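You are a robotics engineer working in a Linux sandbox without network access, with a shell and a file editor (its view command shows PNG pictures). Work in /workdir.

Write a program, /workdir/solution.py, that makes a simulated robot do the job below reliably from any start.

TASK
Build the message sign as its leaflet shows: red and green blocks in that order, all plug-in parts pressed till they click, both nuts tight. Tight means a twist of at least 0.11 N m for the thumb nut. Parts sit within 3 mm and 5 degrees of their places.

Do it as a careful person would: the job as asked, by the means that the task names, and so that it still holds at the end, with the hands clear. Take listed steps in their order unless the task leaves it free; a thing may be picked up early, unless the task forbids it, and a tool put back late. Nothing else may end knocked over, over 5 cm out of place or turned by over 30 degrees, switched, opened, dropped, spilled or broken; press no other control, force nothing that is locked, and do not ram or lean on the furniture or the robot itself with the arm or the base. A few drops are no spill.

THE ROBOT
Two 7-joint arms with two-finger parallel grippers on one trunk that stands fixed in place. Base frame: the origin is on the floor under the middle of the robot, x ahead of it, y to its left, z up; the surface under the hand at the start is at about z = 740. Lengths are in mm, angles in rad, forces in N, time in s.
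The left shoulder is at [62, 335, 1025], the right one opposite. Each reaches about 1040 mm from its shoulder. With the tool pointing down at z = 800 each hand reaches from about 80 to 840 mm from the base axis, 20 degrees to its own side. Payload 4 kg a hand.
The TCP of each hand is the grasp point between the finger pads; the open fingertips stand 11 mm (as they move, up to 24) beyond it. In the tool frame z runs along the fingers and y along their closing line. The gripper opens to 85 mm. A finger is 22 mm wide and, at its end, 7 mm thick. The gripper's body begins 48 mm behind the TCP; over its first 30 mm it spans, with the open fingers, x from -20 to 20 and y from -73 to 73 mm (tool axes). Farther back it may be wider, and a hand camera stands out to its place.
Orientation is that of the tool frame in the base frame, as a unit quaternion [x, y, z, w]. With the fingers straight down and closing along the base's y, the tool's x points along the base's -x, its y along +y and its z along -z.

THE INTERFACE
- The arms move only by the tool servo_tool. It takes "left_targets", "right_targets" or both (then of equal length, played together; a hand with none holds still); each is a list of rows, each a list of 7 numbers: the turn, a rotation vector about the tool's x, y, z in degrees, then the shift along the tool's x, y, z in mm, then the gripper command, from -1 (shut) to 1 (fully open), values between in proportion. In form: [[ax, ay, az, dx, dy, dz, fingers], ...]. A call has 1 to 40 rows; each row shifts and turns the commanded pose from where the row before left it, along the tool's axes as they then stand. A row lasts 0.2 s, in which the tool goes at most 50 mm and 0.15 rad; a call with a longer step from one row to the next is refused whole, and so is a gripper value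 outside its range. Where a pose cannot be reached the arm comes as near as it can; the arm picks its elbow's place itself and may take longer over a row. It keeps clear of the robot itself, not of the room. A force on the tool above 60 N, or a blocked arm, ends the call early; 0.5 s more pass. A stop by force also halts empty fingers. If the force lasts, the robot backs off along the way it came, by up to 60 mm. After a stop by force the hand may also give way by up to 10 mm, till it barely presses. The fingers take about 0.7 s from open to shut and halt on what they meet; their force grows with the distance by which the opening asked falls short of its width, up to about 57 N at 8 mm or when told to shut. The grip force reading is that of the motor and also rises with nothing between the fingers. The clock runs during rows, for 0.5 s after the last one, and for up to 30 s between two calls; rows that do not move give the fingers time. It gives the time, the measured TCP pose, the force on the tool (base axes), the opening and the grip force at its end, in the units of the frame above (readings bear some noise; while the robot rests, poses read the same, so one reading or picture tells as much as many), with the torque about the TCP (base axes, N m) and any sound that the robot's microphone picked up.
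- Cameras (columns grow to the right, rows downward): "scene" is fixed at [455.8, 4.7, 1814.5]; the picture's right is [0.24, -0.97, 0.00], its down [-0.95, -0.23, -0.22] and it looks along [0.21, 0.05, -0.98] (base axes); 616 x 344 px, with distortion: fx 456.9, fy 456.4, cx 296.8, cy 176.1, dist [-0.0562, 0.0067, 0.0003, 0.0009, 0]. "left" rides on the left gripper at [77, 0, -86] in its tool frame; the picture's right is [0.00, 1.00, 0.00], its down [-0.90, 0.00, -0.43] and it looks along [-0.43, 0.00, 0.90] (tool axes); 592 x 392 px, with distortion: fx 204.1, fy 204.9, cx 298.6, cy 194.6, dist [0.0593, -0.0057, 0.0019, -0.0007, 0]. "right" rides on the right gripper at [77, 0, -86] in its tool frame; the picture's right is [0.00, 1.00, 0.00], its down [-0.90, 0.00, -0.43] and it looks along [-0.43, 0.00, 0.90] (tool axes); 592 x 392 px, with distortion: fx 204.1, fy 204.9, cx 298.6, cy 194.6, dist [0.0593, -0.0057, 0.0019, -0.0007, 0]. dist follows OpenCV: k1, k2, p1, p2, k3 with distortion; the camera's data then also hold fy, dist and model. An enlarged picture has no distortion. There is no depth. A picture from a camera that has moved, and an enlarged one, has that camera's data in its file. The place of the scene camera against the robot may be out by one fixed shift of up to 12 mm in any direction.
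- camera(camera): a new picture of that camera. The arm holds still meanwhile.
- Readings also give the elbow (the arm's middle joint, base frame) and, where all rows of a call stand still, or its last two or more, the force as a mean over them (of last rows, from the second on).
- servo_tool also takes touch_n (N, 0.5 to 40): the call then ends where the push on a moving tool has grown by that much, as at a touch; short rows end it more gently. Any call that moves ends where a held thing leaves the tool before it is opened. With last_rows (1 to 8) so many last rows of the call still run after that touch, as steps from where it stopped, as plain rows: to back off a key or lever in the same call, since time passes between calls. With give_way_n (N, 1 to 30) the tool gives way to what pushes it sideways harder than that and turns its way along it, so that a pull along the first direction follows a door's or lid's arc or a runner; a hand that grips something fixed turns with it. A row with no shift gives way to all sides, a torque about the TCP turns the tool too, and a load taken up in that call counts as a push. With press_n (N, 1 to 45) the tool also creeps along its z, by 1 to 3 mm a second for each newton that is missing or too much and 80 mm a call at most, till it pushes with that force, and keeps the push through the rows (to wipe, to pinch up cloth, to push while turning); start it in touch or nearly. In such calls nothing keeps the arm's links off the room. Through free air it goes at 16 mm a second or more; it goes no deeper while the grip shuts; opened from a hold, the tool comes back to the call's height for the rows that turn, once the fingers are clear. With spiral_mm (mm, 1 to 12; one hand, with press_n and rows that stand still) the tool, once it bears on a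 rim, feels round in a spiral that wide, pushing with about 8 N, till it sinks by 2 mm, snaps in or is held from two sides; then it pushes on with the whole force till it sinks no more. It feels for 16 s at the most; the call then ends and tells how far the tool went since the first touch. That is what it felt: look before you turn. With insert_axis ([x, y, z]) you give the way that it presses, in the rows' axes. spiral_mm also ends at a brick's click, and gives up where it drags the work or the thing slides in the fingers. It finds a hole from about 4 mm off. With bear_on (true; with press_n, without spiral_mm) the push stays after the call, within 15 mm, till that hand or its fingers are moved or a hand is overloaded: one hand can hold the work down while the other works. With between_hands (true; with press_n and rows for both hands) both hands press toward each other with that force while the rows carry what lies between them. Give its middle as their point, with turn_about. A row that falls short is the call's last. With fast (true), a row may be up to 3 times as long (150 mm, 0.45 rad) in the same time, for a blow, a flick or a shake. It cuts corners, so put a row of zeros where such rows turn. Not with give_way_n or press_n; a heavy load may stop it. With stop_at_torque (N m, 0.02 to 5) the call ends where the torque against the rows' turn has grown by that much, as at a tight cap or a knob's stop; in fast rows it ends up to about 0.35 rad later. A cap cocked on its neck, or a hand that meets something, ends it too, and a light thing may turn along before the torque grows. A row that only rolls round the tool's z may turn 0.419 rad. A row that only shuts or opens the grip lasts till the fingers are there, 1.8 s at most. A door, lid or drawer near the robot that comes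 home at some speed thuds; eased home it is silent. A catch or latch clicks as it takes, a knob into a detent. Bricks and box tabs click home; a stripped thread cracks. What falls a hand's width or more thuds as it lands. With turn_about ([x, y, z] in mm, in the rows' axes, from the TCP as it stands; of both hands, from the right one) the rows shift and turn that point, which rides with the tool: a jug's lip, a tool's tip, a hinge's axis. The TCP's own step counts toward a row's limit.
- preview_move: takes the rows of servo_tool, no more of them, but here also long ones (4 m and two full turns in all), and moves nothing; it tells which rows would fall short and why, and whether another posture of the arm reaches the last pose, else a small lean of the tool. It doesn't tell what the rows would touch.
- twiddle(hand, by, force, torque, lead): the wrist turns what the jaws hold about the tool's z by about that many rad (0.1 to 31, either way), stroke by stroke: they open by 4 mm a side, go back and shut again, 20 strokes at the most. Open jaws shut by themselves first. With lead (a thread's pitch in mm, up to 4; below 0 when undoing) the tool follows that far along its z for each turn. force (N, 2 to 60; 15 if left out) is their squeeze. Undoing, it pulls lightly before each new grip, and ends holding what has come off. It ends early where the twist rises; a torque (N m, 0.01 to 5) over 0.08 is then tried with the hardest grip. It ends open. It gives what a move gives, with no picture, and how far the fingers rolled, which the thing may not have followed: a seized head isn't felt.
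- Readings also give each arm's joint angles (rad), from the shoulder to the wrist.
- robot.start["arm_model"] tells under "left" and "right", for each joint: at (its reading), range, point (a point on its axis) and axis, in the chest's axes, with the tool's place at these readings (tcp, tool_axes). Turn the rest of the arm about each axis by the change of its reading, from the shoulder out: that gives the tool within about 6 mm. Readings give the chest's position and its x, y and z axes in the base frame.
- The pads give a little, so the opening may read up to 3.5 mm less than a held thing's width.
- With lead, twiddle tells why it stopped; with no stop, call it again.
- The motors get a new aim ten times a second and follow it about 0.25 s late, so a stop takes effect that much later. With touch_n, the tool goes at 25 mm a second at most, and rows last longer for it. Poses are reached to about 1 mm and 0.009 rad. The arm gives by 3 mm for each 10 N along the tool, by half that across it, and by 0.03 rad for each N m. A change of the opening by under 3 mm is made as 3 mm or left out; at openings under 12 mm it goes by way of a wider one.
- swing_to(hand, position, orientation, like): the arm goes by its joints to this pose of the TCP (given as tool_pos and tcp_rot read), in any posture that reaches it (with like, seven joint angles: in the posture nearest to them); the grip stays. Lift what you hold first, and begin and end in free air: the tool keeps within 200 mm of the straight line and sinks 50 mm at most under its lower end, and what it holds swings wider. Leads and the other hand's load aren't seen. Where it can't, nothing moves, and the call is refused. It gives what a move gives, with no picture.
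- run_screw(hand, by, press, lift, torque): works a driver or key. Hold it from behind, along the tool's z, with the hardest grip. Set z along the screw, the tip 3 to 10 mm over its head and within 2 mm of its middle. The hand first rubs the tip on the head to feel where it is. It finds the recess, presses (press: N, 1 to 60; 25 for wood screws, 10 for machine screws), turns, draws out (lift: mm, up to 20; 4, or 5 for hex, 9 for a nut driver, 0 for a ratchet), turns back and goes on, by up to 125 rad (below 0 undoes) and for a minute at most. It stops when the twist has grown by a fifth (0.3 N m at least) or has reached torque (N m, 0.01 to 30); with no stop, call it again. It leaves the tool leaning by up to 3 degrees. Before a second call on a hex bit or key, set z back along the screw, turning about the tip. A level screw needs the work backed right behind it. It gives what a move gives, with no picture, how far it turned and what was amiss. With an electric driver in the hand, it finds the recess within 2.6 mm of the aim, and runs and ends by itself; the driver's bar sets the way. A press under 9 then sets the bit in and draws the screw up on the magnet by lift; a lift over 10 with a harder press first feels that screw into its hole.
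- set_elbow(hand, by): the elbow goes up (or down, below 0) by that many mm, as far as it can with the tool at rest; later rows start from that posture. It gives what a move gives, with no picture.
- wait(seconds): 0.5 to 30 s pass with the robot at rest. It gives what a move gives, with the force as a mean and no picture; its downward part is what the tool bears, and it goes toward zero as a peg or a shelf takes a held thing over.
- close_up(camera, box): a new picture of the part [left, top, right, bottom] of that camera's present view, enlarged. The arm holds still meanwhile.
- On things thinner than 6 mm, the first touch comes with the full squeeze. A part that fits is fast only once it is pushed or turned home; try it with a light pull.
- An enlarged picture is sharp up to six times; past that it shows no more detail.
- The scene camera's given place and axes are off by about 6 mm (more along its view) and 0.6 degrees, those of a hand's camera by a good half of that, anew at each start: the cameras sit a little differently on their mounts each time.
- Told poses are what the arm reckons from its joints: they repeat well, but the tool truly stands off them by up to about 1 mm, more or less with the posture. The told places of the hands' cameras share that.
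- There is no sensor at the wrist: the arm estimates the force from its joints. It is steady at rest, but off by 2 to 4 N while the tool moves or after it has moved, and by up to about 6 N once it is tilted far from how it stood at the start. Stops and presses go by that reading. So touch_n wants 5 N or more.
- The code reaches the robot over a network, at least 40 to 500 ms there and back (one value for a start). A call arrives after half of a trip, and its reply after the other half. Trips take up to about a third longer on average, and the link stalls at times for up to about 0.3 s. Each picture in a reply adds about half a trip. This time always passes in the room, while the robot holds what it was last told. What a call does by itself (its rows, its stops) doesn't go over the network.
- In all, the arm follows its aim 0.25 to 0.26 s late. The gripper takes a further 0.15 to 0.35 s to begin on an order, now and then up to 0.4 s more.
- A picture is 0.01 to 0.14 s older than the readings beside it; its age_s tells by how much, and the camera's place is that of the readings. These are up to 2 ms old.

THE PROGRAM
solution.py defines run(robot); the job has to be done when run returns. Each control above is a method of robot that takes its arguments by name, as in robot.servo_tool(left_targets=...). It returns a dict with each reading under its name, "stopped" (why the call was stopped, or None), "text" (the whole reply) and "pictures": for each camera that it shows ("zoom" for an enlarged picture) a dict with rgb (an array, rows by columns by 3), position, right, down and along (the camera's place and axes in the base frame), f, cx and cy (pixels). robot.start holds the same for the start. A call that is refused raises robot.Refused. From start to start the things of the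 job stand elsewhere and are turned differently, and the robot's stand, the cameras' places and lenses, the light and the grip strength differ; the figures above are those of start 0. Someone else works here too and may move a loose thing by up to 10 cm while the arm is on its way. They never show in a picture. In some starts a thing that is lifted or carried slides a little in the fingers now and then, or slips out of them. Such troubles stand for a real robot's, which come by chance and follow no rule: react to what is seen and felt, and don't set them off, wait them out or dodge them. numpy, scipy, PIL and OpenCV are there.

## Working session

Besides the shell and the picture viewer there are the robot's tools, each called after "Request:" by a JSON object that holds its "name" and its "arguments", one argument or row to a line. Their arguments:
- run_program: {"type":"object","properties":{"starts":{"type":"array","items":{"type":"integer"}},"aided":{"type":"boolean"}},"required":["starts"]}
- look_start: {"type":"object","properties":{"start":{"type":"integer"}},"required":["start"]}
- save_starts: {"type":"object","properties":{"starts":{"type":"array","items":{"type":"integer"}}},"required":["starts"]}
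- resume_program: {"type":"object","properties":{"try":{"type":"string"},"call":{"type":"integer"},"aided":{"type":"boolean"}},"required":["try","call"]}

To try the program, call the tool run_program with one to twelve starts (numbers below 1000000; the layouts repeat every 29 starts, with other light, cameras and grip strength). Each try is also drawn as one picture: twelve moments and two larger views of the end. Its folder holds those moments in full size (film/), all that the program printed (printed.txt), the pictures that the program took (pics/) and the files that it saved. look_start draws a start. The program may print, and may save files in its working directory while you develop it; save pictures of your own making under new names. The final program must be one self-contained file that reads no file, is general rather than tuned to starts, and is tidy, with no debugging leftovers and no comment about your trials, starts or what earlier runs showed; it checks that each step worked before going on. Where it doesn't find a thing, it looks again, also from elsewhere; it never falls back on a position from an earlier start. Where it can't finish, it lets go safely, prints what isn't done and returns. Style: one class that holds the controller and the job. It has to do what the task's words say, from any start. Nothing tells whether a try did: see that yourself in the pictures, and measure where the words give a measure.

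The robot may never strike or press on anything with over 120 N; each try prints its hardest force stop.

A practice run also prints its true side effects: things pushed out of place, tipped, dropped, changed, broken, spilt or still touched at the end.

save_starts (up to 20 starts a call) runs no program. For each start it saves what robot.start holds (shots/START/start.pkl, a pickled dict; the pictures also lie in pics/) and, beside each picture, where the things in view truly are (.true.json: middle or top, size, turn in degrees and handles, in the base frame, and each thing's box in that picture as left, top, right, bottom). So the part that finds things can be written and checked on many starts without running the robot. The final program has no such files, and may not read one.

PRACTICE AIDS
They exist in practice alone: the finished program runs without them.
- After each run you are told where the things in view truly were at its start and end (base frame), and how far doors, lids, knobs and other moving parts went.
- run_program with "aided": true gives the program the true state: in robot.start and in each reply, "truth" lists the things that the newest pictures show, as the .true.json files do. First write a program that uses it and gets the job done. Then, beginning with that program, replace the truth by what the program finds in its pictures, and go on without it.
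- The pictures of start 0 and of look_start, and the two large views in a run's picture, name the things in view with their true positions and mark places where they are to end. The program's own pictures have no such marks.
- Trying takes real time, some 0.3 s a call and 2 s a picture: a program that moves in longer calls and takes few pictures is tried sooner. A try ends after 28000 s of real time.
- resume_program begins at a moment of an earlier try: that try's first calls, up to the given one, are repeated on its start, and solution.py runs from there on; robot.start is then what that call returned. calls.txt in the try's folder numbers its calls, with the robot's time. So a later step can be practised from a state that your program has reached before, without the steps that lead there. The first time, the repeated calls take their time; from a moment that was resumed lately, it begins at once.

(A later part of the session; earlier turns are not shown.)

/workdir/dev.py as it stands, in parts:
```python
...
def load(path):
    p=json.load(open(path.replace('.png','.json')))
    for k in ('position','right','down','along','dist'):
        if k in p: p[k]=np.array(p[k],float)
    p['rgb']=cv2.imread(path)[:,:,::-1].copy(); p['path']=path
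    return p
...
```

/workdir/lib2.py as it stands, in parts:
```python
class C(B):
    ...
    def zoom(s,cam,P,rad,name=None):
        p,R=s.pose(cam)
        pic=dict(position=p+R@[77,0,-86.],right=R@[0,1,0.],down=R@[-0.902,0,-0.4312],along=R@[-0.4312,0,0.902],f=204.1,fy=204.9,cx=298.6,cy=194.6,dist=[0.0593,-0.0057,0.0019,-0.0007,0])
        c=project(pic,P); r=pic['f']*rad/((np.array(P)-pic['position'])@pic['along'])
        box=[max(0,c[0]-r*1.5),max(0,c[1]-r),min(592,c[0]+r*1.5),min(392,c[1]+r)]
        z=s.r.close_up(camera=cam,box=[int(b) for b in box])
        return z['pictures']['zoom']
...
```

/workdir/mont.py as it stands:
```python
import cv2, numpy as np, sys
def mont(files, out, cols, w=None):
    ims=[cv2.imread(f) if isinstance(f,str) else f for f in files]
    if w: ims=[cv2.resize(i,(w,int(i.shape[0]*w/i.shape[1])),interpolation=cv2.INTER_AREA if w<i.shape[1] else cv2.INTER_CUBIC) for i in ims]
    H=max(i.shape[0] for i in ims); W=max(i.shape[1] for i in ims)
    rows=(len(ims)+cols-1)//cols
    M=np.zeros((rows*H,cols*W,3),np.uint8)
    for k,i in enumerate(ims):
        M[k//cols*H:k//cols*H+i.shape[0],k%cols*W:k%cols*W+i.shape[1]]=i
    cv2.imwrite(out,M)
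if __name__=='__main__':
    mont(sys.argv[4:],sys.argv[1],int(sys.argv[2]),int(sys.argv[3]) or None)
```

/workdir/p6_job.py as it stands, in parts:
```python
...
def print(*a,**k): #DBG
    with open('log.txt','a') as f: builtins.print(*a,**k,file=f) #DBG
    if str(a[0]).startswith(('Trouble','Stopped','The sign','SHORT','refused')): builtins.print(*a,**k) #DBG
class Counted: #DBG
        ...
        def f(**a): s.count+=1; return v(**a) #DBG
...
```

```bash
cd /workdir && grep -h "CHECK \(bezel\|window\|surround\|board\)" runs/048_*/log.txt runs/043_*/log.txt | sort -k2,2 -s | cut -c1-90; grep -n -A14 "== step bezel" runs/048_start103/log.txt | cut -c1-170
```

```text
  CHECK bezel 0.53 [ 0.16  0.28 -0.96] [-0.34  0.05  0.  ]
  CHECK bezel 0.85 [ 0.62  0.56 -0.26] [ 0.15  0.01 -0.01]
  CHECK bezel 0.8 [ 0.33  0.26 -0.9 ] [ 0.09 -0.07  0.18]
  CHECK bezel 0.72 [ 0.37  0.38 -0.55] [-0.14 -0.11 -0.01]
  CHECK bezel 0.85 [0.29 0.37 0.14] [ 0.04  0.18 -0.12]
  CHECK bezel 0.73 [-0.55  0.05 -1.03] [-0.12  0.1  -0.  ]
  CHECK bezel 0.85 [-0.07  0.46 -0.7 ] [-0.03  0.04 -0.01]
  CHECK bezel 0.83 [-0.27  0.13 -0.88] [0.01 0.11 0.09]
  CHECK bezel 0.86 [ 1.09  0.84 -0.06] [ 0.1  -0.18  0.12]
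  CHECK bezel 0.87 [-0.84 -0.23  0.12] [ 0.12 -0.13 -0.12]
  CHECK bezel 0.76 [ 0.01  0.87 -0.37] [0.02 0.02 0.03]
  CHECK bezel 0.83 [0.04 0.51 0.08] [-0.1   0.09  0.15]
  CHECK bezel 0.72 [ 0.84  0.17 -0.05] [ 0.13 -0.03 -0.11]
  CHECK bezel 0.86 [-0.49  0.69 -0.77] [ 0.01  0.24 -0.08]
  CHECK bezel 0.84 [0.76 0.34 0.17] [-0.01  0.01  0.06]
  CHECK bezel 0.85 [ 0.46 -0.62 -0.34] [ 0.08 -0.05 -0.04]
  CHECK board 0.98 [ 0.45 -0.69 -0.64] [ 0.5  -0.05 -0.2 ]
  CHECK board 0.99 [-0.03  0.68 -0.43] [0.45 0.01 0.03]
  CHECK board 0.98 [-0.34 -1.39 -1.03] [ 0.47 -0.13  0.09]
  CHECK board 0.97 [ 0.25 -0.64 -0.68] [ 0.44 -0.03  0.19]
  CHECK board 0.98 [ 0.83  0.49 -0.05] [ 0.28 -0.05  0.04]
  CHECK board 0.99 [ 0.16 -0.05 -0.28] [0.5  0.06 0.04]
  CHECK board 0.99 [-0.29 -0.39  0.16] [ 0.34 -0.01  0.09]
  CHECK board 0.99 [-0.03 -0.96  0.02] [ 0.47 -0.02 -0.13]
  CHECK board 0.99 [-0.49 -0.22 -0.42] [0.4  0.06 0.04]
  CHECK board 0.99 [-0.16  0.04 -0.62] [ 0.67 -0.09  0.03]
  CHECK board 0.98 [ 1.98 -0.58  0.19] [ 0.58 -0.14 -0.2 ]
  CHECK board 0.99 [ 0.25 -0.89 -0.1 ] [ 0.5  -0.01 -0.13]
  CHECK board 0.99 [ 0.34  0.19 -0.72] [ 0.5  -0.09  0.05]
  CHECK board 0.99 [-0.45  0.18 -0.1 ] [ 0.41  0.14 -0.14]
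  CHECK board 0.98 [-0.22  0.45  0.35] [ 0.38 -0.02  0.09]
  CHECK board 0.97 [-0.58 -0.5  -0.3 ] [0.63 0.07 0.  ]
  CHECK board 0.99 [-0.03 -0.59 -0.03] [ 0.44 -0.06 -0.09]
  CHECK board 0.99 [-0.07  0.46 -0.34] [ 0.47 -0.03 -0.08]
  CHECK board 0.99 [ 0.39  0.3  -0.43] [ 0.49 -0.06  0.21]
  CHECK surround 0.84 [ 0.03  0.18 -0.63] [ 0.92 -0.23 -0.12]
  CHECK surround 0.86 [ 0.13 -0.07 -0.45] [ 1.09 -0.09 -0.03]
  CHECK surround 0.81 [-0.26  0.22 -0.45] [ 0.42 -0.42  0.03]
  CHECK surround 0.81 [ 1.29  0.11 -0.12] [0.16 0.4  0.1 ]
  CHECK surround 0.86 [ 0.24  0.81 -0.25] [ 0.71 -0.    0.03]
  CHECK surround 0.8 [-0.37 -0.37 -0.66] [ 0.31 -0.48  0.16]
  CHECK surround 0.87 [ 0.86  0.55 -0.75] [0.85 0.15 0.01]
  CHECK surround 0.83 [ 0.84  0.62 -0.84] [0.88 0.35 0.26]
  CHECK surround 0.76 [ 0.95  1.04 -0.13] [ 0.98 -0.6   0.11]
  CHECK surround 0.81 [-0.29 -0.01  0.16] [ 0.76 -0.25 -0.08]
  CHECK surround 0.8 [ 0.55 -0.21 -0.22] [0.29 0.42 0.15]
  CHECK surround 0.62 [-0.25 -0.01 -0.06] [0.03 0.2  0.03]
  CHECK surround 0.82 [1.14 1.22 0.14] [ 0.73  0.31 -0.16]
  CHECK surround 0.82 [-0.39  0.51 -0.96] [ 1.02 -0.3   0.09]
  CHECK surround 0.78 [0.25 0.5  0.07] [ 0.13  0.01 -0.02]
  CHECK surround 0.84 [ 0.35  1.17 -0.54] [1.21 0.01 0.01]
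  CHECK window 0.63 [ 0.23 -0.48  0.05] [-0.08 -0.05  0.1 ]
  CHECK window 0.63 [-0.15 -0.39  0.48] [-0.04  0.06  0.13]
  CHECK window 0.63 [ 0.43  0.16 -1.35] [ 0.03 -0.17 -0.15]
  CHECK window 0.6 [ 0.24 -0.35 -0.34] [-0.08 -0.06 -0.06]
  CHECK window 0.58 [-0.    0.2  -0.19] [ 0.04 -0.04  0.06]
  CHECK window 0.61 [ 0.04  0.11 -0.5 ] [-0.1 -0.1 -0.1]
  CHECK window 0.62 [ 0.06  0.09 -0.52] [-0.03 -0.06  0.03]
  CHECK window 0.66 [ 0.52  0.03 -0.77] [ 0.03 -0.26 -0.09]
  CHECK window 0.61 [-0.    0.22 -0.04] [ 0.07 -0.01 -0.1 ]
  CHECK window 0.62 [-0.2  -0.26  0.14] [-0.1   0.06  0.15]
  CHECK window 0.68 [ 0.04  0.34 -0.75] [ 0.05 -0.11 -0.04]
  CHECK window 0.7 [0.05 0.58 0.08] [ 0.02  0.04 -0.04]
  CHECK window 0.65 [ 0.29 -0.23  0.04] [-0.12 -0.19  0.15]
  CHECK window 0.62 [-0.16 -0.47 -0.59] [0.05 0.11 0.07]
  CHECK window 0.68 [ 0.23  0.46 -0.3 ] [-0.03 -0.07 -0.03]
  CHECK window 0.67 [ 0.39  0.02 -0.79] [ 0.09 -0.2  -0.29]
150:== step bezel 0 t 653 call 423
151-  locate bezel 0.76 0.84 ends 1.0 [ 762.3 -254.5  753.8] 94.29
152-  locate bezel 0.74 0.98 ends 1.0 [ 762.  -254.5  753.7] 94.3
153-pick bezel right 8.2 0 [-0.  -0.2 -0.5] None
154-  taken 0.65 [0.   0.07 0.  ] [ 0.    0.   -0.07]
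155-  held 0.56 [-0.    0.12  0.23] [ 0.01 -0.53  0.19] [0.56, 0.5, 0.51, 0.42]
156-  sign 1.0 [618.09 -91.26 739.97] 93.51 [0.2  0.64 0.3 ]
157-   settle [0.18 0.23 0.8 ] [-0.52 -0.24 -0.07]
158-lower bezel right [-0.92 -0.17 14.8 ] True False ends [16.3 14.2] [ 0.09  0.08 -0.04] [0.2, -1.2, -0.2]
159-lower bezel right [-0.42 -0.47  8.2 ] False False ends [10.3  7.4] [-0.45  0.15  0.17] [-1.9, -1.6, 6.1]
160-lower bezel right [0.78 0.13 6.5 ] False False ends [7.  6.3] [-0.04  0.23  0.26] [0.0, -2.3, 6.1]
161-  CHECK bezel 0.53 [ 0.16  0.28 -0.96] [-0.34  0.05  0.  ]
162-== step nut 158 t 715 call 455
163-  locate nut 0.83 0.67 ends 1 [ 547.8 -289.1  739.9] -0.0
164-  locate nut 0.83 0.84 ends 1 [ 547.3 -289.3  740. ] -0.0
```

```bash
cd /workdir && cat vv.py pic.py; sed -n '420,460p' runs/048_start103/calls.txt | cut -c1-150; ls runs/048_start103/pics | awk -F_ '$1>420 && $1<470' | head -40
```

```text
import sys,pickle; sys.path.insert(0,'/workdir')
exec(open('/workdir/off.py').read())
from pic import pics
I=np.linalg.inv
class Run:
    def __init__(s,r):
        s.r='runs/'+r; s.P=pics(s.r); s.d=pickle.load(open(sorted(glob.glob(s.r+'/state_*.pkl'))[0],'rb'))[0]
    def ks(s,a,b): return [k for k in sorted(s.P) if a<=k<=b]
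    def V(s,k,hand,gap=85):
        v=view(s.P[k],s.d['fix'][hand]); v['tool']=v['told']@I(s.d['mount'][hand]); v['boxes']=[(v['tool']@frame(m),np.add(h,1.)) for m,h in hand_boxes(gap)[:-1]]; return v
import glob,sys
def pics(run):
    calls=[int(l.split()[0]) for l in open(run+'/calls.txt') if 'close_up' in l]
    fs=sorted(glob.glob(run+'/pics/*zoom.png'),key=lambda f:int(f.split('/')[-1].split('_')[0]))
    return dict(zip(calls,fs)) if len(calls)==len(fs) else (print('MISMATCH',len(calls),len(fs)),dict(zip(calls[::-1],fs[::-1])))[1]
if __name__=='__main__':
    from mont import mont
    P=pics(sys.argv[1]); a,b=int(sys.argv[2]),int(sys.argv[3]); ks=sorted(k for k in P if a<=k<=b); print(ks)
    n=int(sys.argv[4]) if sys.argv[4:] else 3
    mont([P[k] for k in ks],'tmp/m.png',n,1290//n)
420 648.7 s servo_tool
421 652.1 s servo_tool
422 652.9 s swing_to
423 653.0 s close_up
424 657.6 s servo_tool
425 659.5 s swing_to
426 664.1 s servo_tool
427 665.7 s swing_to
428 665.8 s close_up
429 670.6 s servo_tool
430 670.7 s close_up
431 672.7 s servo_tool
432 674.3 s servo_tool
433 676.2 s servo_tool
434 676.4 s close_up
435 677.4 s servo_tool
436 678.4 s servo_tool
437 680.5 s servo_tool
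438 681.3 s servo_tool
439 681.4 s close_up
440 682.6 s servo_tool
441 683.4 s servo_tool
442 684.2 s servo_tool
443 685.2 s servo_tool
444 686.9 s servo_tool
445 693.9 s servo_tool
446 695.2 s servo_tool
447 703.9 s servo_tool
448 705.8 s servo_tool
449 706.8 s servo_tool
450 708.8 s servo_tool
451 709.6 s servo_tool
452 710.4 s servo_tool
453 713.8 s servo_tool
454 714.7 s swing_to
455 714.8 s close_up
456 720.0 s servo_tool
457 720.1 s close_up
458 723.4 s servo_tool
459 724.2 s servo_tool
460 724.3 s close_up
423_zoom.json
423_zoom.png
428_zoom.json
428_zoom.png
439_zoom.json
439_zoom.png
441_zoom.json
441_zoom.png
447_zoom.json
447_zoom.png
451_zoom.json
451_zoom.png
456_zoom.json
456_zoom.png
465_zoom.json
465_zoom.png
```

```bash
cd /workdir && python3 pic.py runs/048_start103 434 460 2
```

```text
[434, 439, 455, 457, 460]
```

View /workdir/tmp/m.png

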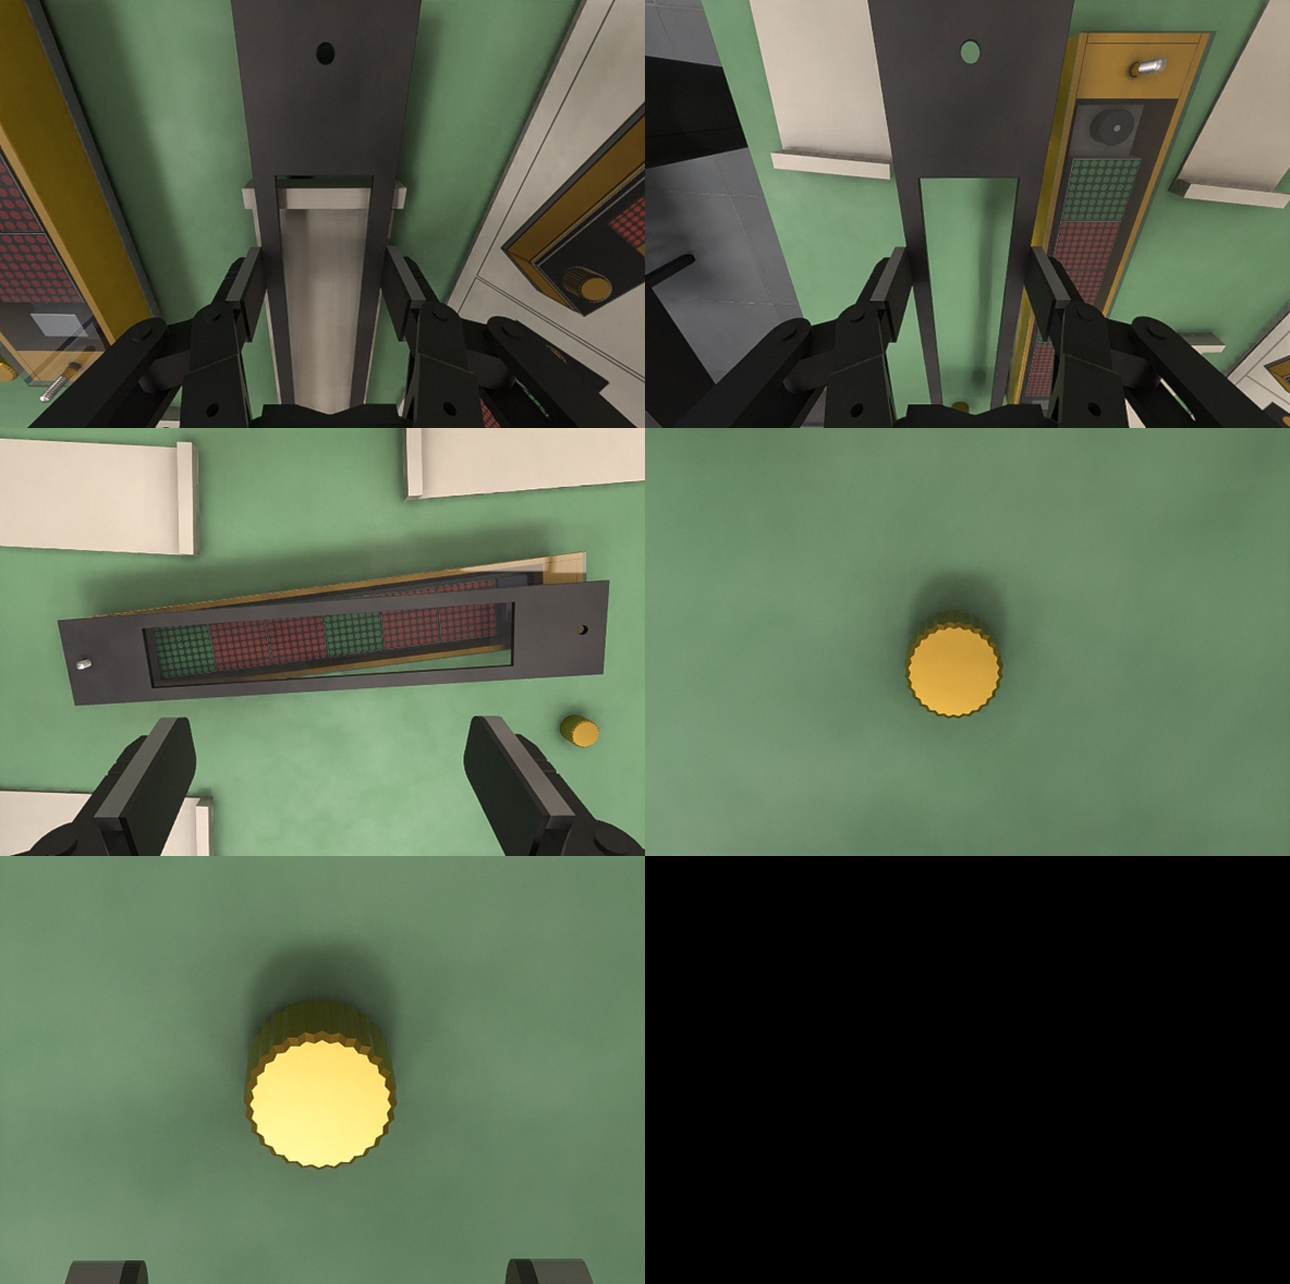

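```bash
cd /workdir && grep -l "left the tool\|slipped\|shifted in" runs/*/log.txt runs/*/printed.txt 2>/dev/null | sed 's/runs\///; s/\/.*//' | sort -u | tr '\n' ' '; echo; grep -H -B3 -A2 "SHORT.*left the tool" runs/*/log.txt | cut -c6-200 | cut -c1-175 | grep -v "^--" | grep "SHORT\|pick\|Trouble"; ls runs | wc -l
```

```text
011_start0 016_start6 029_start28 032_start33 032_start53 034_start69 034_start78 042_start76 043_start103 048_start103 048_start109 048_start112 048_start114 048_start117 
029_start28/log.txt-pick surround left 9.2 0 [ 0.1 -0.2 -0.2] None
029_start28/log.txt:SHORT left stopped in row 2 (left hand): the held thing left the tool; the commanded pose is now the measured one [0.19 0.38 0.62] 0.3072878334133832 77.82
032_start33/log.txt:SHORT right stopped in row 6 (right hand): the held thing left the tool; the commanded pose is now the measured one [  8.65 -14.44  -8.94] 2.74971559956494
032_start33/log.txt:SHORT right stopped in row 4 (right hand): the held thing left the tool; the commanded pose is now the measured one [ 0.14  0.2  -2.88] 0.24404436750565678
032_start33/log.txt:SHORT right stopped in row 5 (right hand): the held thing left the tool; the commanded pose is now the measured one [-26.92  42.91  31.27] 7.86806943206582
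032_start53/log.txt-pick nut right 10.0 0 [ 0.3 -0.1  0.2] None
032_start53/log.txt:SHORT right stopped in row 2 (right hand): the held thing left the tool; the commanded pose is now the measured one [ 0.09 -0.16  0.15] 0.2820516718789796 
034_start69/log.txt-pick window left 9.3 0 [ 0.3 -0.2 -0.2] None
034_start69/log.txt:SHORT left stopped in row 2 (left hand): the held thing left the tool; the commanded pose is now the measured one [ 0.36 -0.27 -0.38] 0.1727142808521306 56
034_start69/log.txt-pick nut right 10.0 0 [ 0.2 -0.6  0.4] None
034_start69/log.txt:SHORT right stopped in row 1 (right hand): the held thing left the tool; the commanded pose is now the measured one [  -6.24 -146.02    0.21] 47.1361211279
042_start76/log.txt-pick surround left 9.4 0 [ 0.2  0.5 -0.6] None
042_start76/log.txt:SHORT left stopped in row 1 (left hand): the held thing left the tool; the commanded pose is now the measured one [ -74.5  -221.53   -0.39] 5.0191953578234
043_start103/log.txt-SHORT right  [-1.37  4.35  0.1 ] 0.3944587951706317 71 [0.447, 1.049, -0.44, 0.906, 0.394, 1.253, 0.312] [389.9, -179.2, 1237.0] [0.2, 5.2, -3.2] []
043_start103/log.txt:SHORT right stopped in row 10 (right hand): the held thing left the tool; the commanded pose is now the measured one [ 0.08 -3.78  1.29] 0.445091685389387
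043_start103/log.txt-pick nut right 9.7 0 [-0.1  0.1 -0.4] None
043_start103/log.txt:SHORT right stopped in row 5 (right hand): the held thing left the tool; the commanded pose is now the measured one [ -10.62 -243.33   -0.4 ] 18.416553199
043_start103/log.txt-Trouble: the thumb nut slipped.
048_start103/log.txt-pick surround right 9.5 0 [ 0.4 -0.3 -0.4] None
048_start103/log.txt:SHORT right stopped in row 2 (right hand): the held thing left the tool; the commanded pose is now the measured one [-0.02  0.17  0.2 ] 0.281228981147033 
048_start103/log.txt-Trouble: the surround slipped.
048_start109/log.txt-pick red right 8.1 0 [-0.3  0.6 -0.5] None
048_start109/log.txt:SHORT right stopped in row 2 (right hand): the held thing left the tool; the commanded pose is now the measured one [-0.33 -0.69 -0.2 ] 0.1647864598844361
048_start109/log.txt-Trouble: the red block slipped.
048_start114/log.txt-pick green left 8.2 25 [-0.2 -0.4  0.4] None
048_start114/log.txt:SHORT left stopped in row 6 (left hand): the held thing left the tool; the commanded pose is now the measured one [154.72 134.1   -0.56] 8.274323906870663
048_start114/log.txt-Trouble: the green block slipped.
048_start117/log.txt-pick board right 9.8 0 [-0.5  0.  -0.7] None
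048_start117/log.txt:SHORT right stopped in row 4 (right hand): the held thing left the tool; the commanded pose is now the measured one [-24.67  45.61   0.3 ] 0.4130243256202
048_start117/log.txt-Trouble: the driver board slipped.
116
```

```bash
cd /workdir && cat off.py rep.sh st.py px ed.py | cut -c1-220; ls runs/048_start112 | head -30
```

```text
exec(open('/workdir/p1_geom.py').read()+open('/workdir/p2_vision.py').read()+open('/workdir/p2b_survey.py').read())
import glob,json,time
from dev import load,grid as gridim,edges as edges1d
from mont import mont
np.set_printoptions(suppress=True,precision=2,linewidth=170)
def view(f,fix=np.eye(4)):
    p=load(f); p['told']=told_pose(p); p['pose']=p['told']@fix; return p
def show(p): return np.r_[p[:3,3],yaw_and_lean(p@frame((0,0,0),DOWN))[0],yaw_and_lean(p@frame((0,0,0),DOWN))[1]]
def draw(v,part,pose):
    im=np.ascontiguousarray(v['rgb'][:,:,::-1]).copy()
    l,n=silhouette(v,part["edges"],pose)
    for x,y in project(v,apply(pose,l)):
        if 0<=x<im.shape[1]-1 and 0<=y<im.shape[0]-1: im[int(round(y)),int(round(x))]=(255,0,255)
    return im
def ortho(v,pose,w,h,res):
    X=np.arange(-w/2,w/2+1e-6,res);Y=np.arange(h/2,-h/2-1e-6,-res)
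    P=apply(pose,np.dstack([*np.meshgrid(X,Y),np.zeros((len(Y),len(X)))]))
    return sample(v,v['rgb'],P)[0]
import pickle
def boxed(v,hand,fix=np.eye(4),gap=85):
    st=pickle.load(open('/workdir/shots/0/start.pkl','rb'))
    mount=np.linalg.inv(frame(st[hand+'_tool_pos'],Rotation.from_quat(st[hand+'_tcp_rot']).as_matrix()))@told_pose(st['pictures'][hand])
    v['tool']=v['told']@np.linalg.inv(mount); v['pose']=v['told']@fix
    v['boxes']=[(v['tool']@frame(m),np.add(h,1.)) for m,h in hand_boxes(gap)[:-1]]; return v
#!/bin/bash
# rep.sh runs/NNN : short report
for d in $1*; do echo "#### $d"; grep -E "Trouble|Stopped|built|SHORT|refused|Trace|Error|calib few|drag|Blocks" $d/log.txt | cut -c1-200; done
# load a saved state as a dry Job
__name__='x'
exec(open('/workdir/tmp/plan.py').read())
def state(f):
    d,things,plate,left=pickle.load(open(f,'rb')); j=Dry.__new__(Dry); j.__dict__.update(d); j.held={}; j.out=[]
    j.things=[Thing(k,p) for k,p,_ in things]; j.pulled={t:q[2] for t,q in zip(j.things,things) if q[2]}; j.plate=next((t for t in j.things if t.kind=='plate'),Thing('plate',plate)); return j,left
def plot(j,name='tmp/m.png'):
    im=np.full((720,1300,3),255,np.uint8); P=lambda p:(int(600-p[1]),int(1060-p[0]))
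    for x in range(400,1001,100): cv2.line(im,P((x,600)),P((x,-700)),(220,220,220)); cv2.putText(im,str(x),P((x,595)),0,.5,(0,0,0))
    for y in range(-600,501,100): cv2.line(im,P((340,y)),P((1060,y)),(220,220,220)); cv2.putText(im,str(y),P((350,y)),0,.5,(0,0,0))
    for h in HANDS: cv2.circle(im,P(j.shoulder[h]),int(np.sqrt((j.arm_length-20)**2-50**2)),(0,0,255),1)
    for t in j.things+([Thing('plate',j.sign)] if j.sign is not None else []):
        c=apply(t.pose,corners(t.kind)[[0,2,6,4]]); cv2.polylines(im,[np.array([P(p) for p in c])],True,(0,0,0),1)
        if t.kind!='rest': cv2.putText(im,t.kind[:5],P(t.pose[:2,3]),0,.5,(200,0,0),1)
    for p in j.unknown: cv2.circle(im,P(p),2,(0,150,0) if 745<p[2]<751 else (0,0,200) if p[2]>751 else (200,200,200),-1)
    cv2.imwrite(name,im)
#!/bin/bash
cd /workdir; PYTHONPATH=/workdir:$PYTHONPATH python3 "$@"
def sub(f,a,b):
    s=open(f).read(); assert s.count(a)==1,(f,a,s.count(a)); open(f,'w').write(s.replace(a,b))
calls.txt
film
film.png
log.txt
pics
printed.txt
solution.py
state_108.pkl
state_137.pkl
state_173.pkl
state_200.pkl
state_234.pkl
state_282.pkl
state_334.pkl
state_371.pkl
state_397.pkl
state_444.pkl
state_469.pkl
state_495.pkl
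state_62.pkl
state_86.pkl
```

```bash
cd /workdir && grep -n -A16 "== step buzzer" runs/048_start112/log.txt | cut -c1-200 | head -40; ls runs/048_start112/film; awk '$1>=334 && $1<=372' runs/048_start112/calls.txt | tr '\n' ';'
```

```text
113:== step buzzer 132 t 560 call 334
114-  locate buzzer 0.86 0.97 ends 1 [ 468.5 -109.9  740.1] -0.0
115-SHORT left  [-3.78 -0.44  1.5 ] 0.312062529392019 118 [0.56, 0.942, -0.572, 1.178, 0.497, 1.155, -0.351] [349.9, 155.1, 1274.9] [1.3, 1.3, -2.3] []
116-  locate buzzer 0.87 0.97 ends 1 [ 468.9 -110.   740.1] 0.0
117-pick buzzer left 10.0 0 [-0.   0.1 -0. ] None
118-Trouble: the fingers missed the buzzer.
119-stock [('rest', 539, 144, 78), ('rest', 776, -198, 88), ('rest', 776, 174, 90), ('surround', 532, -216, 90), ('bezel', 776, -201, 88), ('window', 776, 174, 90), ('card', 797, -458, 42), ('buzzer',
120:== step buzzer 132 t 618 call 371
121-  locate buzzer 0.22 0.36 ends 1 [ 823.6 -601.4  740. ] -0.0
122-  locate buzzer 0.29 0.36 ends 1 [ 823.8 -611.4  740. ] 0.0
123-  locate buzzer 0.26 0.45 ends 1 [ 814.8 -612.9  740. ] -0.0
124-Trouble: the buzzer is not where it was seen.
125-stock [('rest', 539, 144, 78), ('rest', 776, -198, 88), ('rest', 776, 174, 90), ('surround', 532, -216, 90), ('bezel', 776, -198, 88), ('window', 776, 174, 90), ('card', 797, -458, 42), ('buzzer',
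126:== step buzzer 132 t 673 call 397
127-  locate buzzer 0.47 0.45 ends 1 [ 459.8 -147.2  740. ] -0.0
128-  locate buzzer 0.51 0.42 ends 1 [ 459.  -141.2  740. ] 0.0
129-  locate buzzer 0.52 0.53 ends 1 [ 459.4 -140.8  740. ] -0.0
130-  locate buzzer 0.48 0.55 ends 1 [ 459.2 -143.4  740. ] -0.0
131-pick buzzer left 10.0 0 [-0.4  0.3  0.4] None
132-  taken 0.29 [0.8 0.4 0. ] [-0.02 -0.   -0.  ]
133-  held 0.28 [ 0.    0.06 -0.02] [-0.03  0.01 -0.  ] [0.28, 0.3, 0.26, 0.18]
134-Trouble: the buzzer has shifted in the fingers.
135-  put buzzer -0.1 0.1
136-stock [('rest', 539, 144, 78), ('rest', 776, -198, 88), ('rest', 776, 174, 90), ('surround', 532, -216, 90), ('bezel', 776, -198, 88), ('window', 776, 174, 90), ('card', 797, -458, 42), ('buzzer',
137:== step buzzer 132 t 760 call 444
138-  locate buzzer 0.3 0.36 ends 1 [482.1 421.3 740. ] -0.0
139-  locate buzzer 0.28 0.44 ends 1 [504.8 418.5 740. ] 0.0
140-  locate buzzer 0.3 0.38 ends 1 [483.4 417.9 740. ] -0.0
141-Trouble: the buzzer is not where it was seen.
142-stock [('rest', 539, 144, 78), ('rest', 776, -198, 88), ('rest', 776, 174, 90), ('surround', 532, -216, 90), ('bezel', 776, -201, 88), ('window', 776, 176, 90), ('card', 797, -459, 42), ('buzzer',
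143:== step buzzer 132 t 812 call 469
144-  locate buzzer 0.49 0.42 ends 1 [ 460.1 -144.1  740. ] -0.0
145-  locate buzzer 0.51 0.49 ends 1 [ 457.  -143.5  740. ] -0.0
146-  locate buzzer 0.45 0.4 ends 1 [ 458.  -149.6  740. ] -0.0
147-Trouble: the buzzer is no longer there.
148-stock [('rest', 539, 144, 78), ('rest', 776, -198, 88), ('rest', 776, 174, 90), ('surround', 532, -216, 90), ('bezel', 776, -198, 88), ('window', 776, 174, 90), ('card', 797, -458, 42), ('buzzer',
149:== step buzzer 132 t 865 call 495
150-  locate buzzer 0.46 0.41 ends 1 [ 457.9 -149.   740. ] 0.0
151-  locate buzzer 0.5 0.41 ends 1 [ 457.5 -142.7  740. ] 0.0
152-  locate buzzer 0.55 0.5 ends 1 [ 459.  -139.9  740. ] -0.0
00_0s.png
01_31s.png
02_87s.png
03_128s.png
04_179s.png
05_225s.png
06_282s.png
07_350s.png
08_435s.png
09_602s.png
10_742s.png
11_896s.png
334 559.9 s servo_tool;335 561.6 s servo_tool;336 564.3 s servo_tool;337 565.2 s swing_to;338 565.5 s close_up;339 567.6 s servo_tool;340 571.3 s servo_tool;341 572.5 s swing_to;342 577.4 s servo_tool;343 579.9 s servo_tool;344 580.9 s swing_to;345 581.8 s servo_tool;346 582.1 s close_up;347 583.2 s servo_tool;348 585.1 s servo_tool;349 586.6 s servo_tool;350 588.2 s servo_tool;351 589.1 s servo_tool;352 590.3 s servo_tool;353 594.6 s servo_tool;354 595.6 s swing_to;355 597.9 s servo_tool;356 599.6 s swing_to;357 599.9 s close_up;358 601.5 s servo_tool;359 601.7 s close_up;360 603.4 s servo_tool;361 603.6 s close_up;362 605.1 s servo_tool;363 605.3 s close_up;364 609.4 s servo_tool;365 611.3 s swing_to;366 614.0 s servo_tool;367 614.3 s close_up;368 616.0 s servo_tool;369 616.3 s close_up;370 618.1 s servo_tool;371 618.3 s close_up;372 634.1 s servo_tool;
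```

```bash
cd /workdir && python3 pic.py runs/048_start112 338 346 2 && cp tmp/m.png tmp/m1.png; python3 pic.py runs/048_start112 398 425 3; grep -i "buzzer\|moved\|someone" runs/048_start112/printed.txt | head
```

```text
[338, 346]
[399, 401, 403, 406, 410, 415]
Trouble: the fingers missed the buzzer.
Trouble: the buzzer is not where it was seen.
Trouble: the buzzer has shifted in the fingers.
Trouble: the buzzer is not where it was seen.
Trouble: the buzzer is no longer there.
Trouble: the buzzer is no longer there.
Stopped. Not fitted: buzzer, controller card, surround, window, bezel, thumb nut, thumb nut.
```

View /workdir/tmp/m1.png

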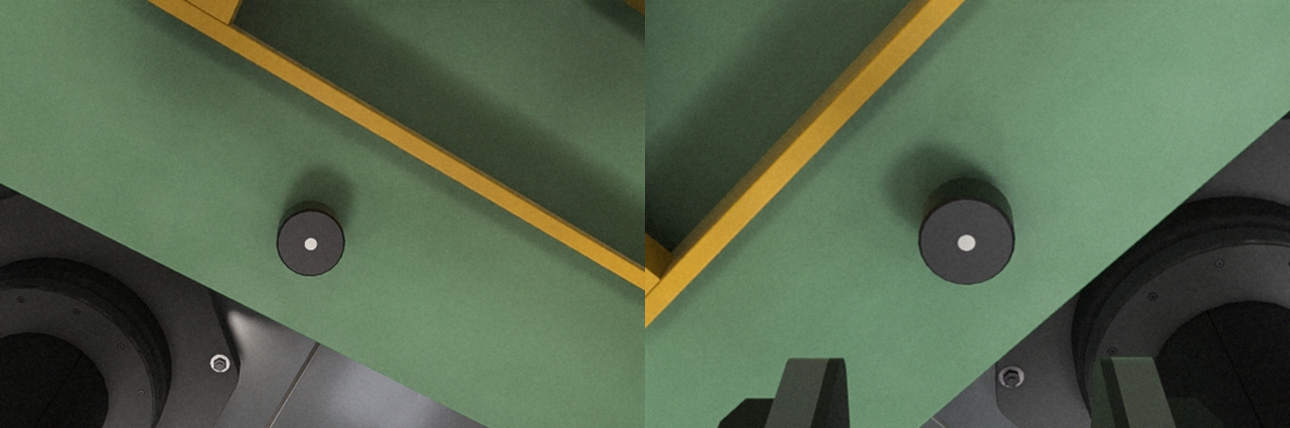

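View /workdir/tmp/m.png

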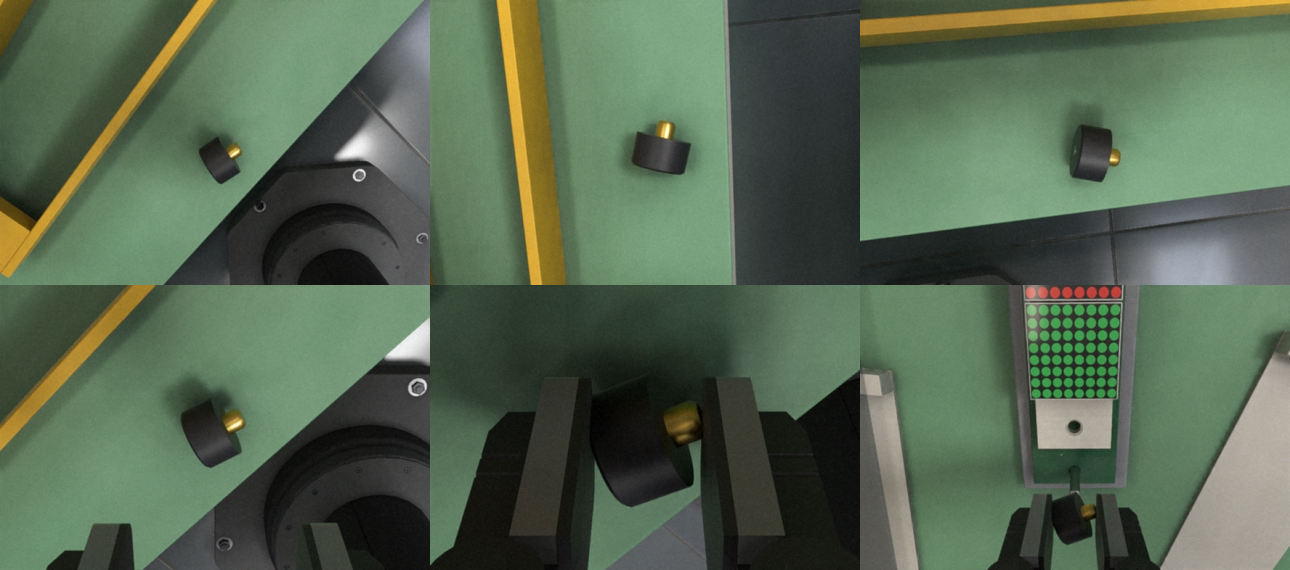

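```bash
cd /workdir && cat > solution.py <<'E'
def run(robot):
    s=robot.start
    print(s['left_tool_pos'],s['left_tcp_rot'],s['left_finger_gap'])
    robot.close_up(camera='left',box=[230,120,370,260])
    r=robot.servo_tool(left_targets=[[0,0,0,0,0,0,-1]])
    print(r['left_finger_gap'],r['left_grasp_force'],r['text'][-400:])
    robot.close_up(camera='left',box=[230,120,370,260])
    r=robot.wait(seconds=1)
    print(r['left_finger_gap'],r['left_grasp_force'])
    robot.close_up(camera='left',box=[230,120,370,260])
E
```

```text
(no output)
```

Request:
{"name": "resume_program", "arguments": {
  "try": "048_start112",
  "call": 348
}}

```text
start 112: the program ran to its end; ended at 590 s after 5 calls; force stops 0; side effects: none; picture: runs/049_start112/film.png
truly, at the start (base frame, mm): sign back plate middle [672.0, -51.0, 764.0], turned -94.0 degrees; driver board middle [539.0, 143.0, 758.0], turned -101.0 degrees; sign surround middle [530.0, -215.0, 752.0], turned -90.0 degrees; sign window middle [778.0, 175.0, 755.0], turned -90.0 degrees; sign bezel middle [779.0, -198.0, 756.0], turned -91.0 degrees; green dot matrix block middle [698.0, 355.0, 747.0], turned -135.0 degrees; red dot matrix block middle [694.0, 205.0, 747.0], turned 160.0 degrees; red dot matrix block middle [868.0, -405.0, 747.0], turned 79.0 degrees; green dot matrix block middle [638.0, -318.0, 747.0], turned -91.0 degrees; red dot matrix block middle [649.0, 282.0, 747.0], turned 29.0 degrees; red dot matrix block middle [508.0, 368.0, 747.0], turned -178.0 degrees; controller card middle [797.0, -458.0, 747.0], turned -138.0 degrees; buzzer middle [469.0, -110.0, 748.0], turned 168.0 degrees; thumb nut middle [703.0, -419.0, 747.0], turned 95.0 degrees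; thumb nut middle [589.0, -243.0, 747.0], turned 20.0 degrees; buzzer holder middle [690.0, -320.0, 745.0], turned -90.0 degrees
truly, at the end (base frame, mm): sign back plate middle [662.0, -51.0, 764.0], turned -84.0 degrees; driver board middle [662.0, -51.0, 756.0], turned -84.0 degrees; sign surround middle [530.0, -215.0, 752.0], turned -90.0 degrees; sign window middle [778.0, 175.0, 755.0], turned -90.0 degrees; sign bezel middle [779.0, -198.0, 756.0], turned -91.0 degrees; green dot matrix block middle [652.0, 45.0, 762.0], turned 96.0 degrees; red dot matrix block middle [656.0, 7.0, 762.0], turned 96.0 degrees; red dot matrix block middle [667.0, -109.0, 762.0], turned -84.0 degrees; green dot matrix block middle [664.0, -71.0, 762.0], turned -84.0 degrees; red dot matrix block middle [660.0, -32.0, 762.0], turned -84.0 degrees; red dot matrix block middle [671.0, -148.0, 762.0], turned -85.0 degrees; controller card middle [797.0, -458.0, 747.0], turned -138.0 degrees; buzzer middle [461.0, -143.0, 749.0], turned 164.0 degrees; thumb nut middle [703.0, -419.0, 747.0], turned 95.0 degrees; thumb nut middle [589.0, -243.0, 747.0], turned 20.0 degrees; parts rest middle [539.0, 143.0, 747.0], turned -101.0 degrees
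[468.8, -109.9, 770.4] [0.924, -0.382, -0.001, 0.002] 31.5
0.0 36.9 0, -0.6]
right_mean force: [0.18, 1.0, -0.5]
right_torque: [-0.27, -0.04, 0.27]
right_finger_gap: 85.0
right_grasp_force: 0.1
right_joint angles: [-0.464, 0.298, 0.017, 1.656, -0.005, 1.187, -1.086]
right_elbow: [167.9, -390.1, 1427.0]
left joints allow a turn about the tool's z of: [3.665, -3.491]
chest position: [-0.0, -0.0, 1024.8]
chest axes: [[1.0, 0.0, 0.0], [0.0, 1.0, 0.0], [0.0, 0.0, 1.0]]
0.0 37.1
```

```bash
cd /workdir && ./px -c "
from mont import mont; import glob
mont(sorted(glob.glob('runs/049_start112/pics/*zoom.png')),'tmp/m.png',3,420)"; awk '$1>=344 && $1<=350' runs/048_start112/calls.txt
```

```text
344 580.9 s swing_to
345 581.8 s servo_tool
346 582.1 s close_up
347 583.2 s servo_tool
348 585.1 s servo_tool
349 586.6 s servo_tool
350 588.2 s servo_tool
```

View /workdir/tmp/m.png

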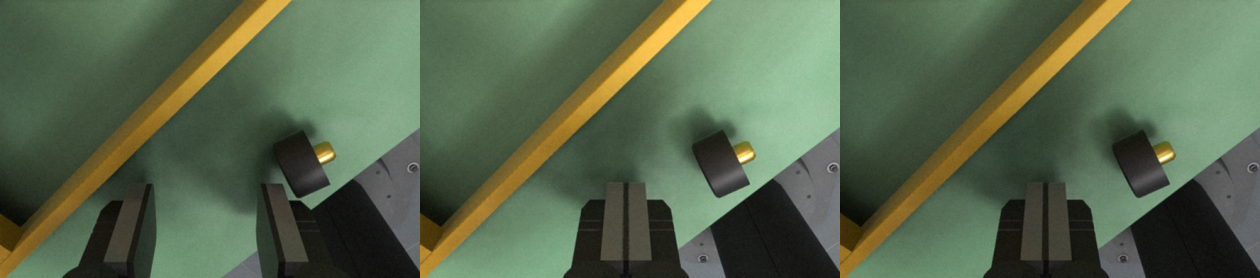

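```bash
cd /workdir && cat > solution.py <<'E'
def run(robot):
    s=robot.start
    print(s['left_tool_pos'],s['left_tcp_rot'],s['left_finger_gap'])
    robot.close_up(camera='left',box=[200,90,400,260])
    for k in range(5):
        r=robot.servo_tool(left_targets=[[0,0,0,0,0,4.4,32/42.5-1]],touch_n=10)
        robot.close_up(camera='left',box=[200,90,400,260])
E
```

```text
(no output)
```

Request:
{"name": "resume_program", "arguments": {
  "try": "048_start112",
  "call": 347
}}

```text
start 112: the program ran to its end; ended at 590 s after 11 calls; force stops 0; side effects: none; picture: runs/050_start112/film.png
truly, at the start (base frame, mm): sign back plate middle [672.0, -51.0, 764.0], turned -94.0 degrees; driver board middle [539.0, 143.0, 758.0], turned -101.0 degrees; sign surround middle [530.0, -215.0, 752.0], turned -90.0 degrees; sign window middle [778.0, 175.0, 755.0], turned -90.0 degrees; sign bezel middle [779.0, -198.0, 756.0], turned -91.0 degrees; green dot matrix block middle [698.0, 355.0, 747.0], turned -135.0 degrees; red dot matrix block middle [694.0, 205.0, 747.0], turned 160.0 degrees; red dot matrix block middle [868.0, -405.0, 747.0], turned 79.0 degrees; green dot matrix block middle [638.0, -318.0, 747.0], turned -91.0 degrees; red dot matrix block middle [649.0, 282.0, 747.0], turned 29.0 degrees; red dot matrix block middle [508.0, 368.0, 747.0], turned -178.0 degrees; controller card middle [797.0, -458.0, 747.0], turned -138.0 degrees; buzzer middle [469.0, -110.0, 748.0], turned 168.0 degrees; thumb nut middle [703.0, -419.0, 747.0], turned 95.0 degrees; thumb nut middle [589.0, -243.0, 747.0], turned 20.0 degrees; buzzer holder middle [690.0, -320.0, 745.0], turned -90.0 degrees
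truly, at the end (base frame, mm): sign back plate middle [662.0, -51.0, 764.0], turned -84.0 degrees; driver board middle [662.0, -51.0, 756.0], turned -84.0 degrees; sign surround middle [530.0, -215.0, 752.0], turned -90.0 degrees; sign window middle [778.0, 175.0, 755.0], turned -90.0 degrees; sign bezel middle [779.0, -198.0, 756.0], turned -91.0 degrees; green dot matrix block middle [652.0, 45.0, 762.0], turned 96.0 degrees; red dot matrix block middle [656.0, 7.0, 762.0], turned 96.0 degrees; red dot matrix block middle [667.0, -109.0, 762.0], turned -84.0 degrees; green dot matrix block middle [664.0, -71.0, 762.0], turned -84.0 degrees; red dot matrix block middle [660.0, -32.0, 762.0], turned -84.0 degrees; red dot matrix block middle [671.0, -148.0, 762.0], turned -85.0 degrees; controller card middle [797.0, -458.0, 747.0], turned -138.0 degrees; buzzer middle [462.0, -144.0, 749.0], turned 164.0 degrees; thumb nut middle [703.0, -419.0, 747.0], turned 95.0 degrees; thumb nut middle [589.0, -243.0, 747.0], turned 20.0 degrees; parts rest middle [539.0, 143.0, 747.0], turned -101.0 degrees
[469.3, -110.8, 793.2] [0.924, -0.382, 0.0, 0.002] 31.5
```

```bash
cd /workdir && ./px -c "
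from mont import mont; import glob
mont(sorted(glob.glob('runs/050_start112/pics/*zoom.png'),key=lambda f:int(f.split('/')[-1].split('_')[0])),'tmp/m.png',3,400)"
```

```text
(no output)
```

View /workdir/tmp/m.png

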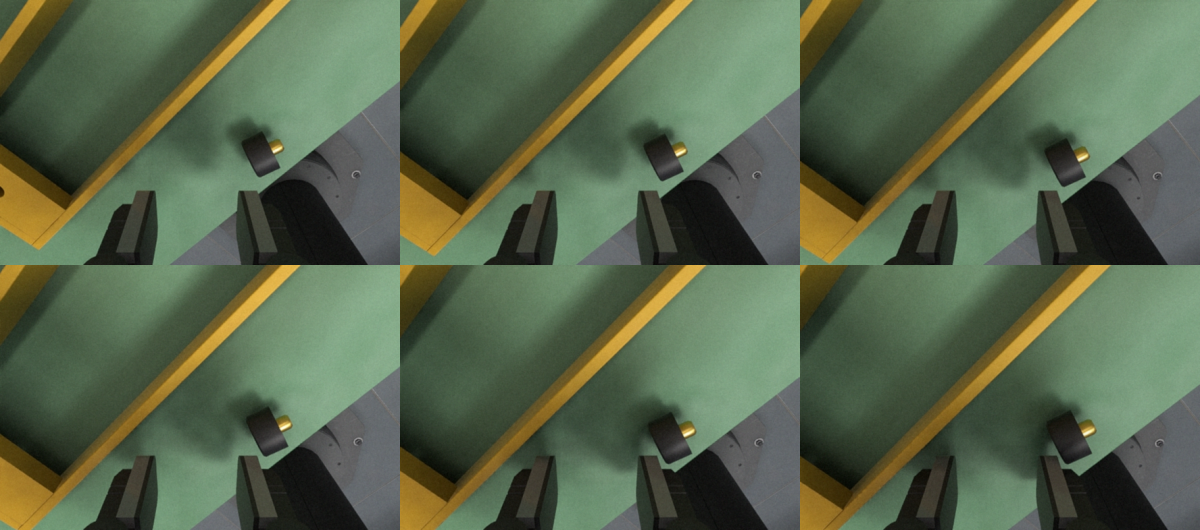

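```bash
cd /workdir && python3 - <<'E'
import json,glob
for s in range(29):
    try: t=json.load(open(f'shots/{s}/pics/000_scene.true.json'))
    except Exception as e: 
        f=glob.glob(f'shots/{s}/**/*scene*.true.json',recursive=True)
        if not f: print(s,'none'); continue
        t=json.load(open(f[0]))
    L=t if isinstance(t,list) else t.get('things',t)
    if s==0: print([ (x['name'],x.get('middle') or x.get('top'),x.get('size')) for x in L if not any(k in x['name'] for k in('block','nut'))])
    ys=[(x.get('middle') or x.get('top')) for x in L if any(k in x['name'] for k in('block','nut','card','buzzer'))]
    o=[(x['name'][:10],[round(v) for v in (x.get('middle') or x.get('top'))]) for x in L if not any(k in x['name'] for k in('block','nut','card','buzzer','sign ','board','rest'))]
    print(s,round(min(p[1] for p in ys)),round(max(p[1] for p in ys)),round(min(p[0] for p in ys)),round(max(p[0] for p in ys)),o)
E
```

```text
[('sign back plate', None, [344.0, 58.0, 48.0]), ('driver board', None, [332.0, 44.0, 8.0]), ('sign surround', None, [344.0, 58.0, 24.0]), ('sign window', None, [344.0, 58.0, 3.0]), ('sign bezel', None, [344.0, 58.0, 5.0]), ('controller card', None, [20.0, 38.0, 14.0]), ('buzzer', None, [18.0, 18.0, 15.0]), ('parts rest', None, [220.0, 72.0, 14.0])]Traceback (most recent call last):
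  File "<stdin>", line 12, in <module>
  File "<stdin>", line 12, in <genexpr>
TypeError: 'NoneType' object is not subscriptable
```

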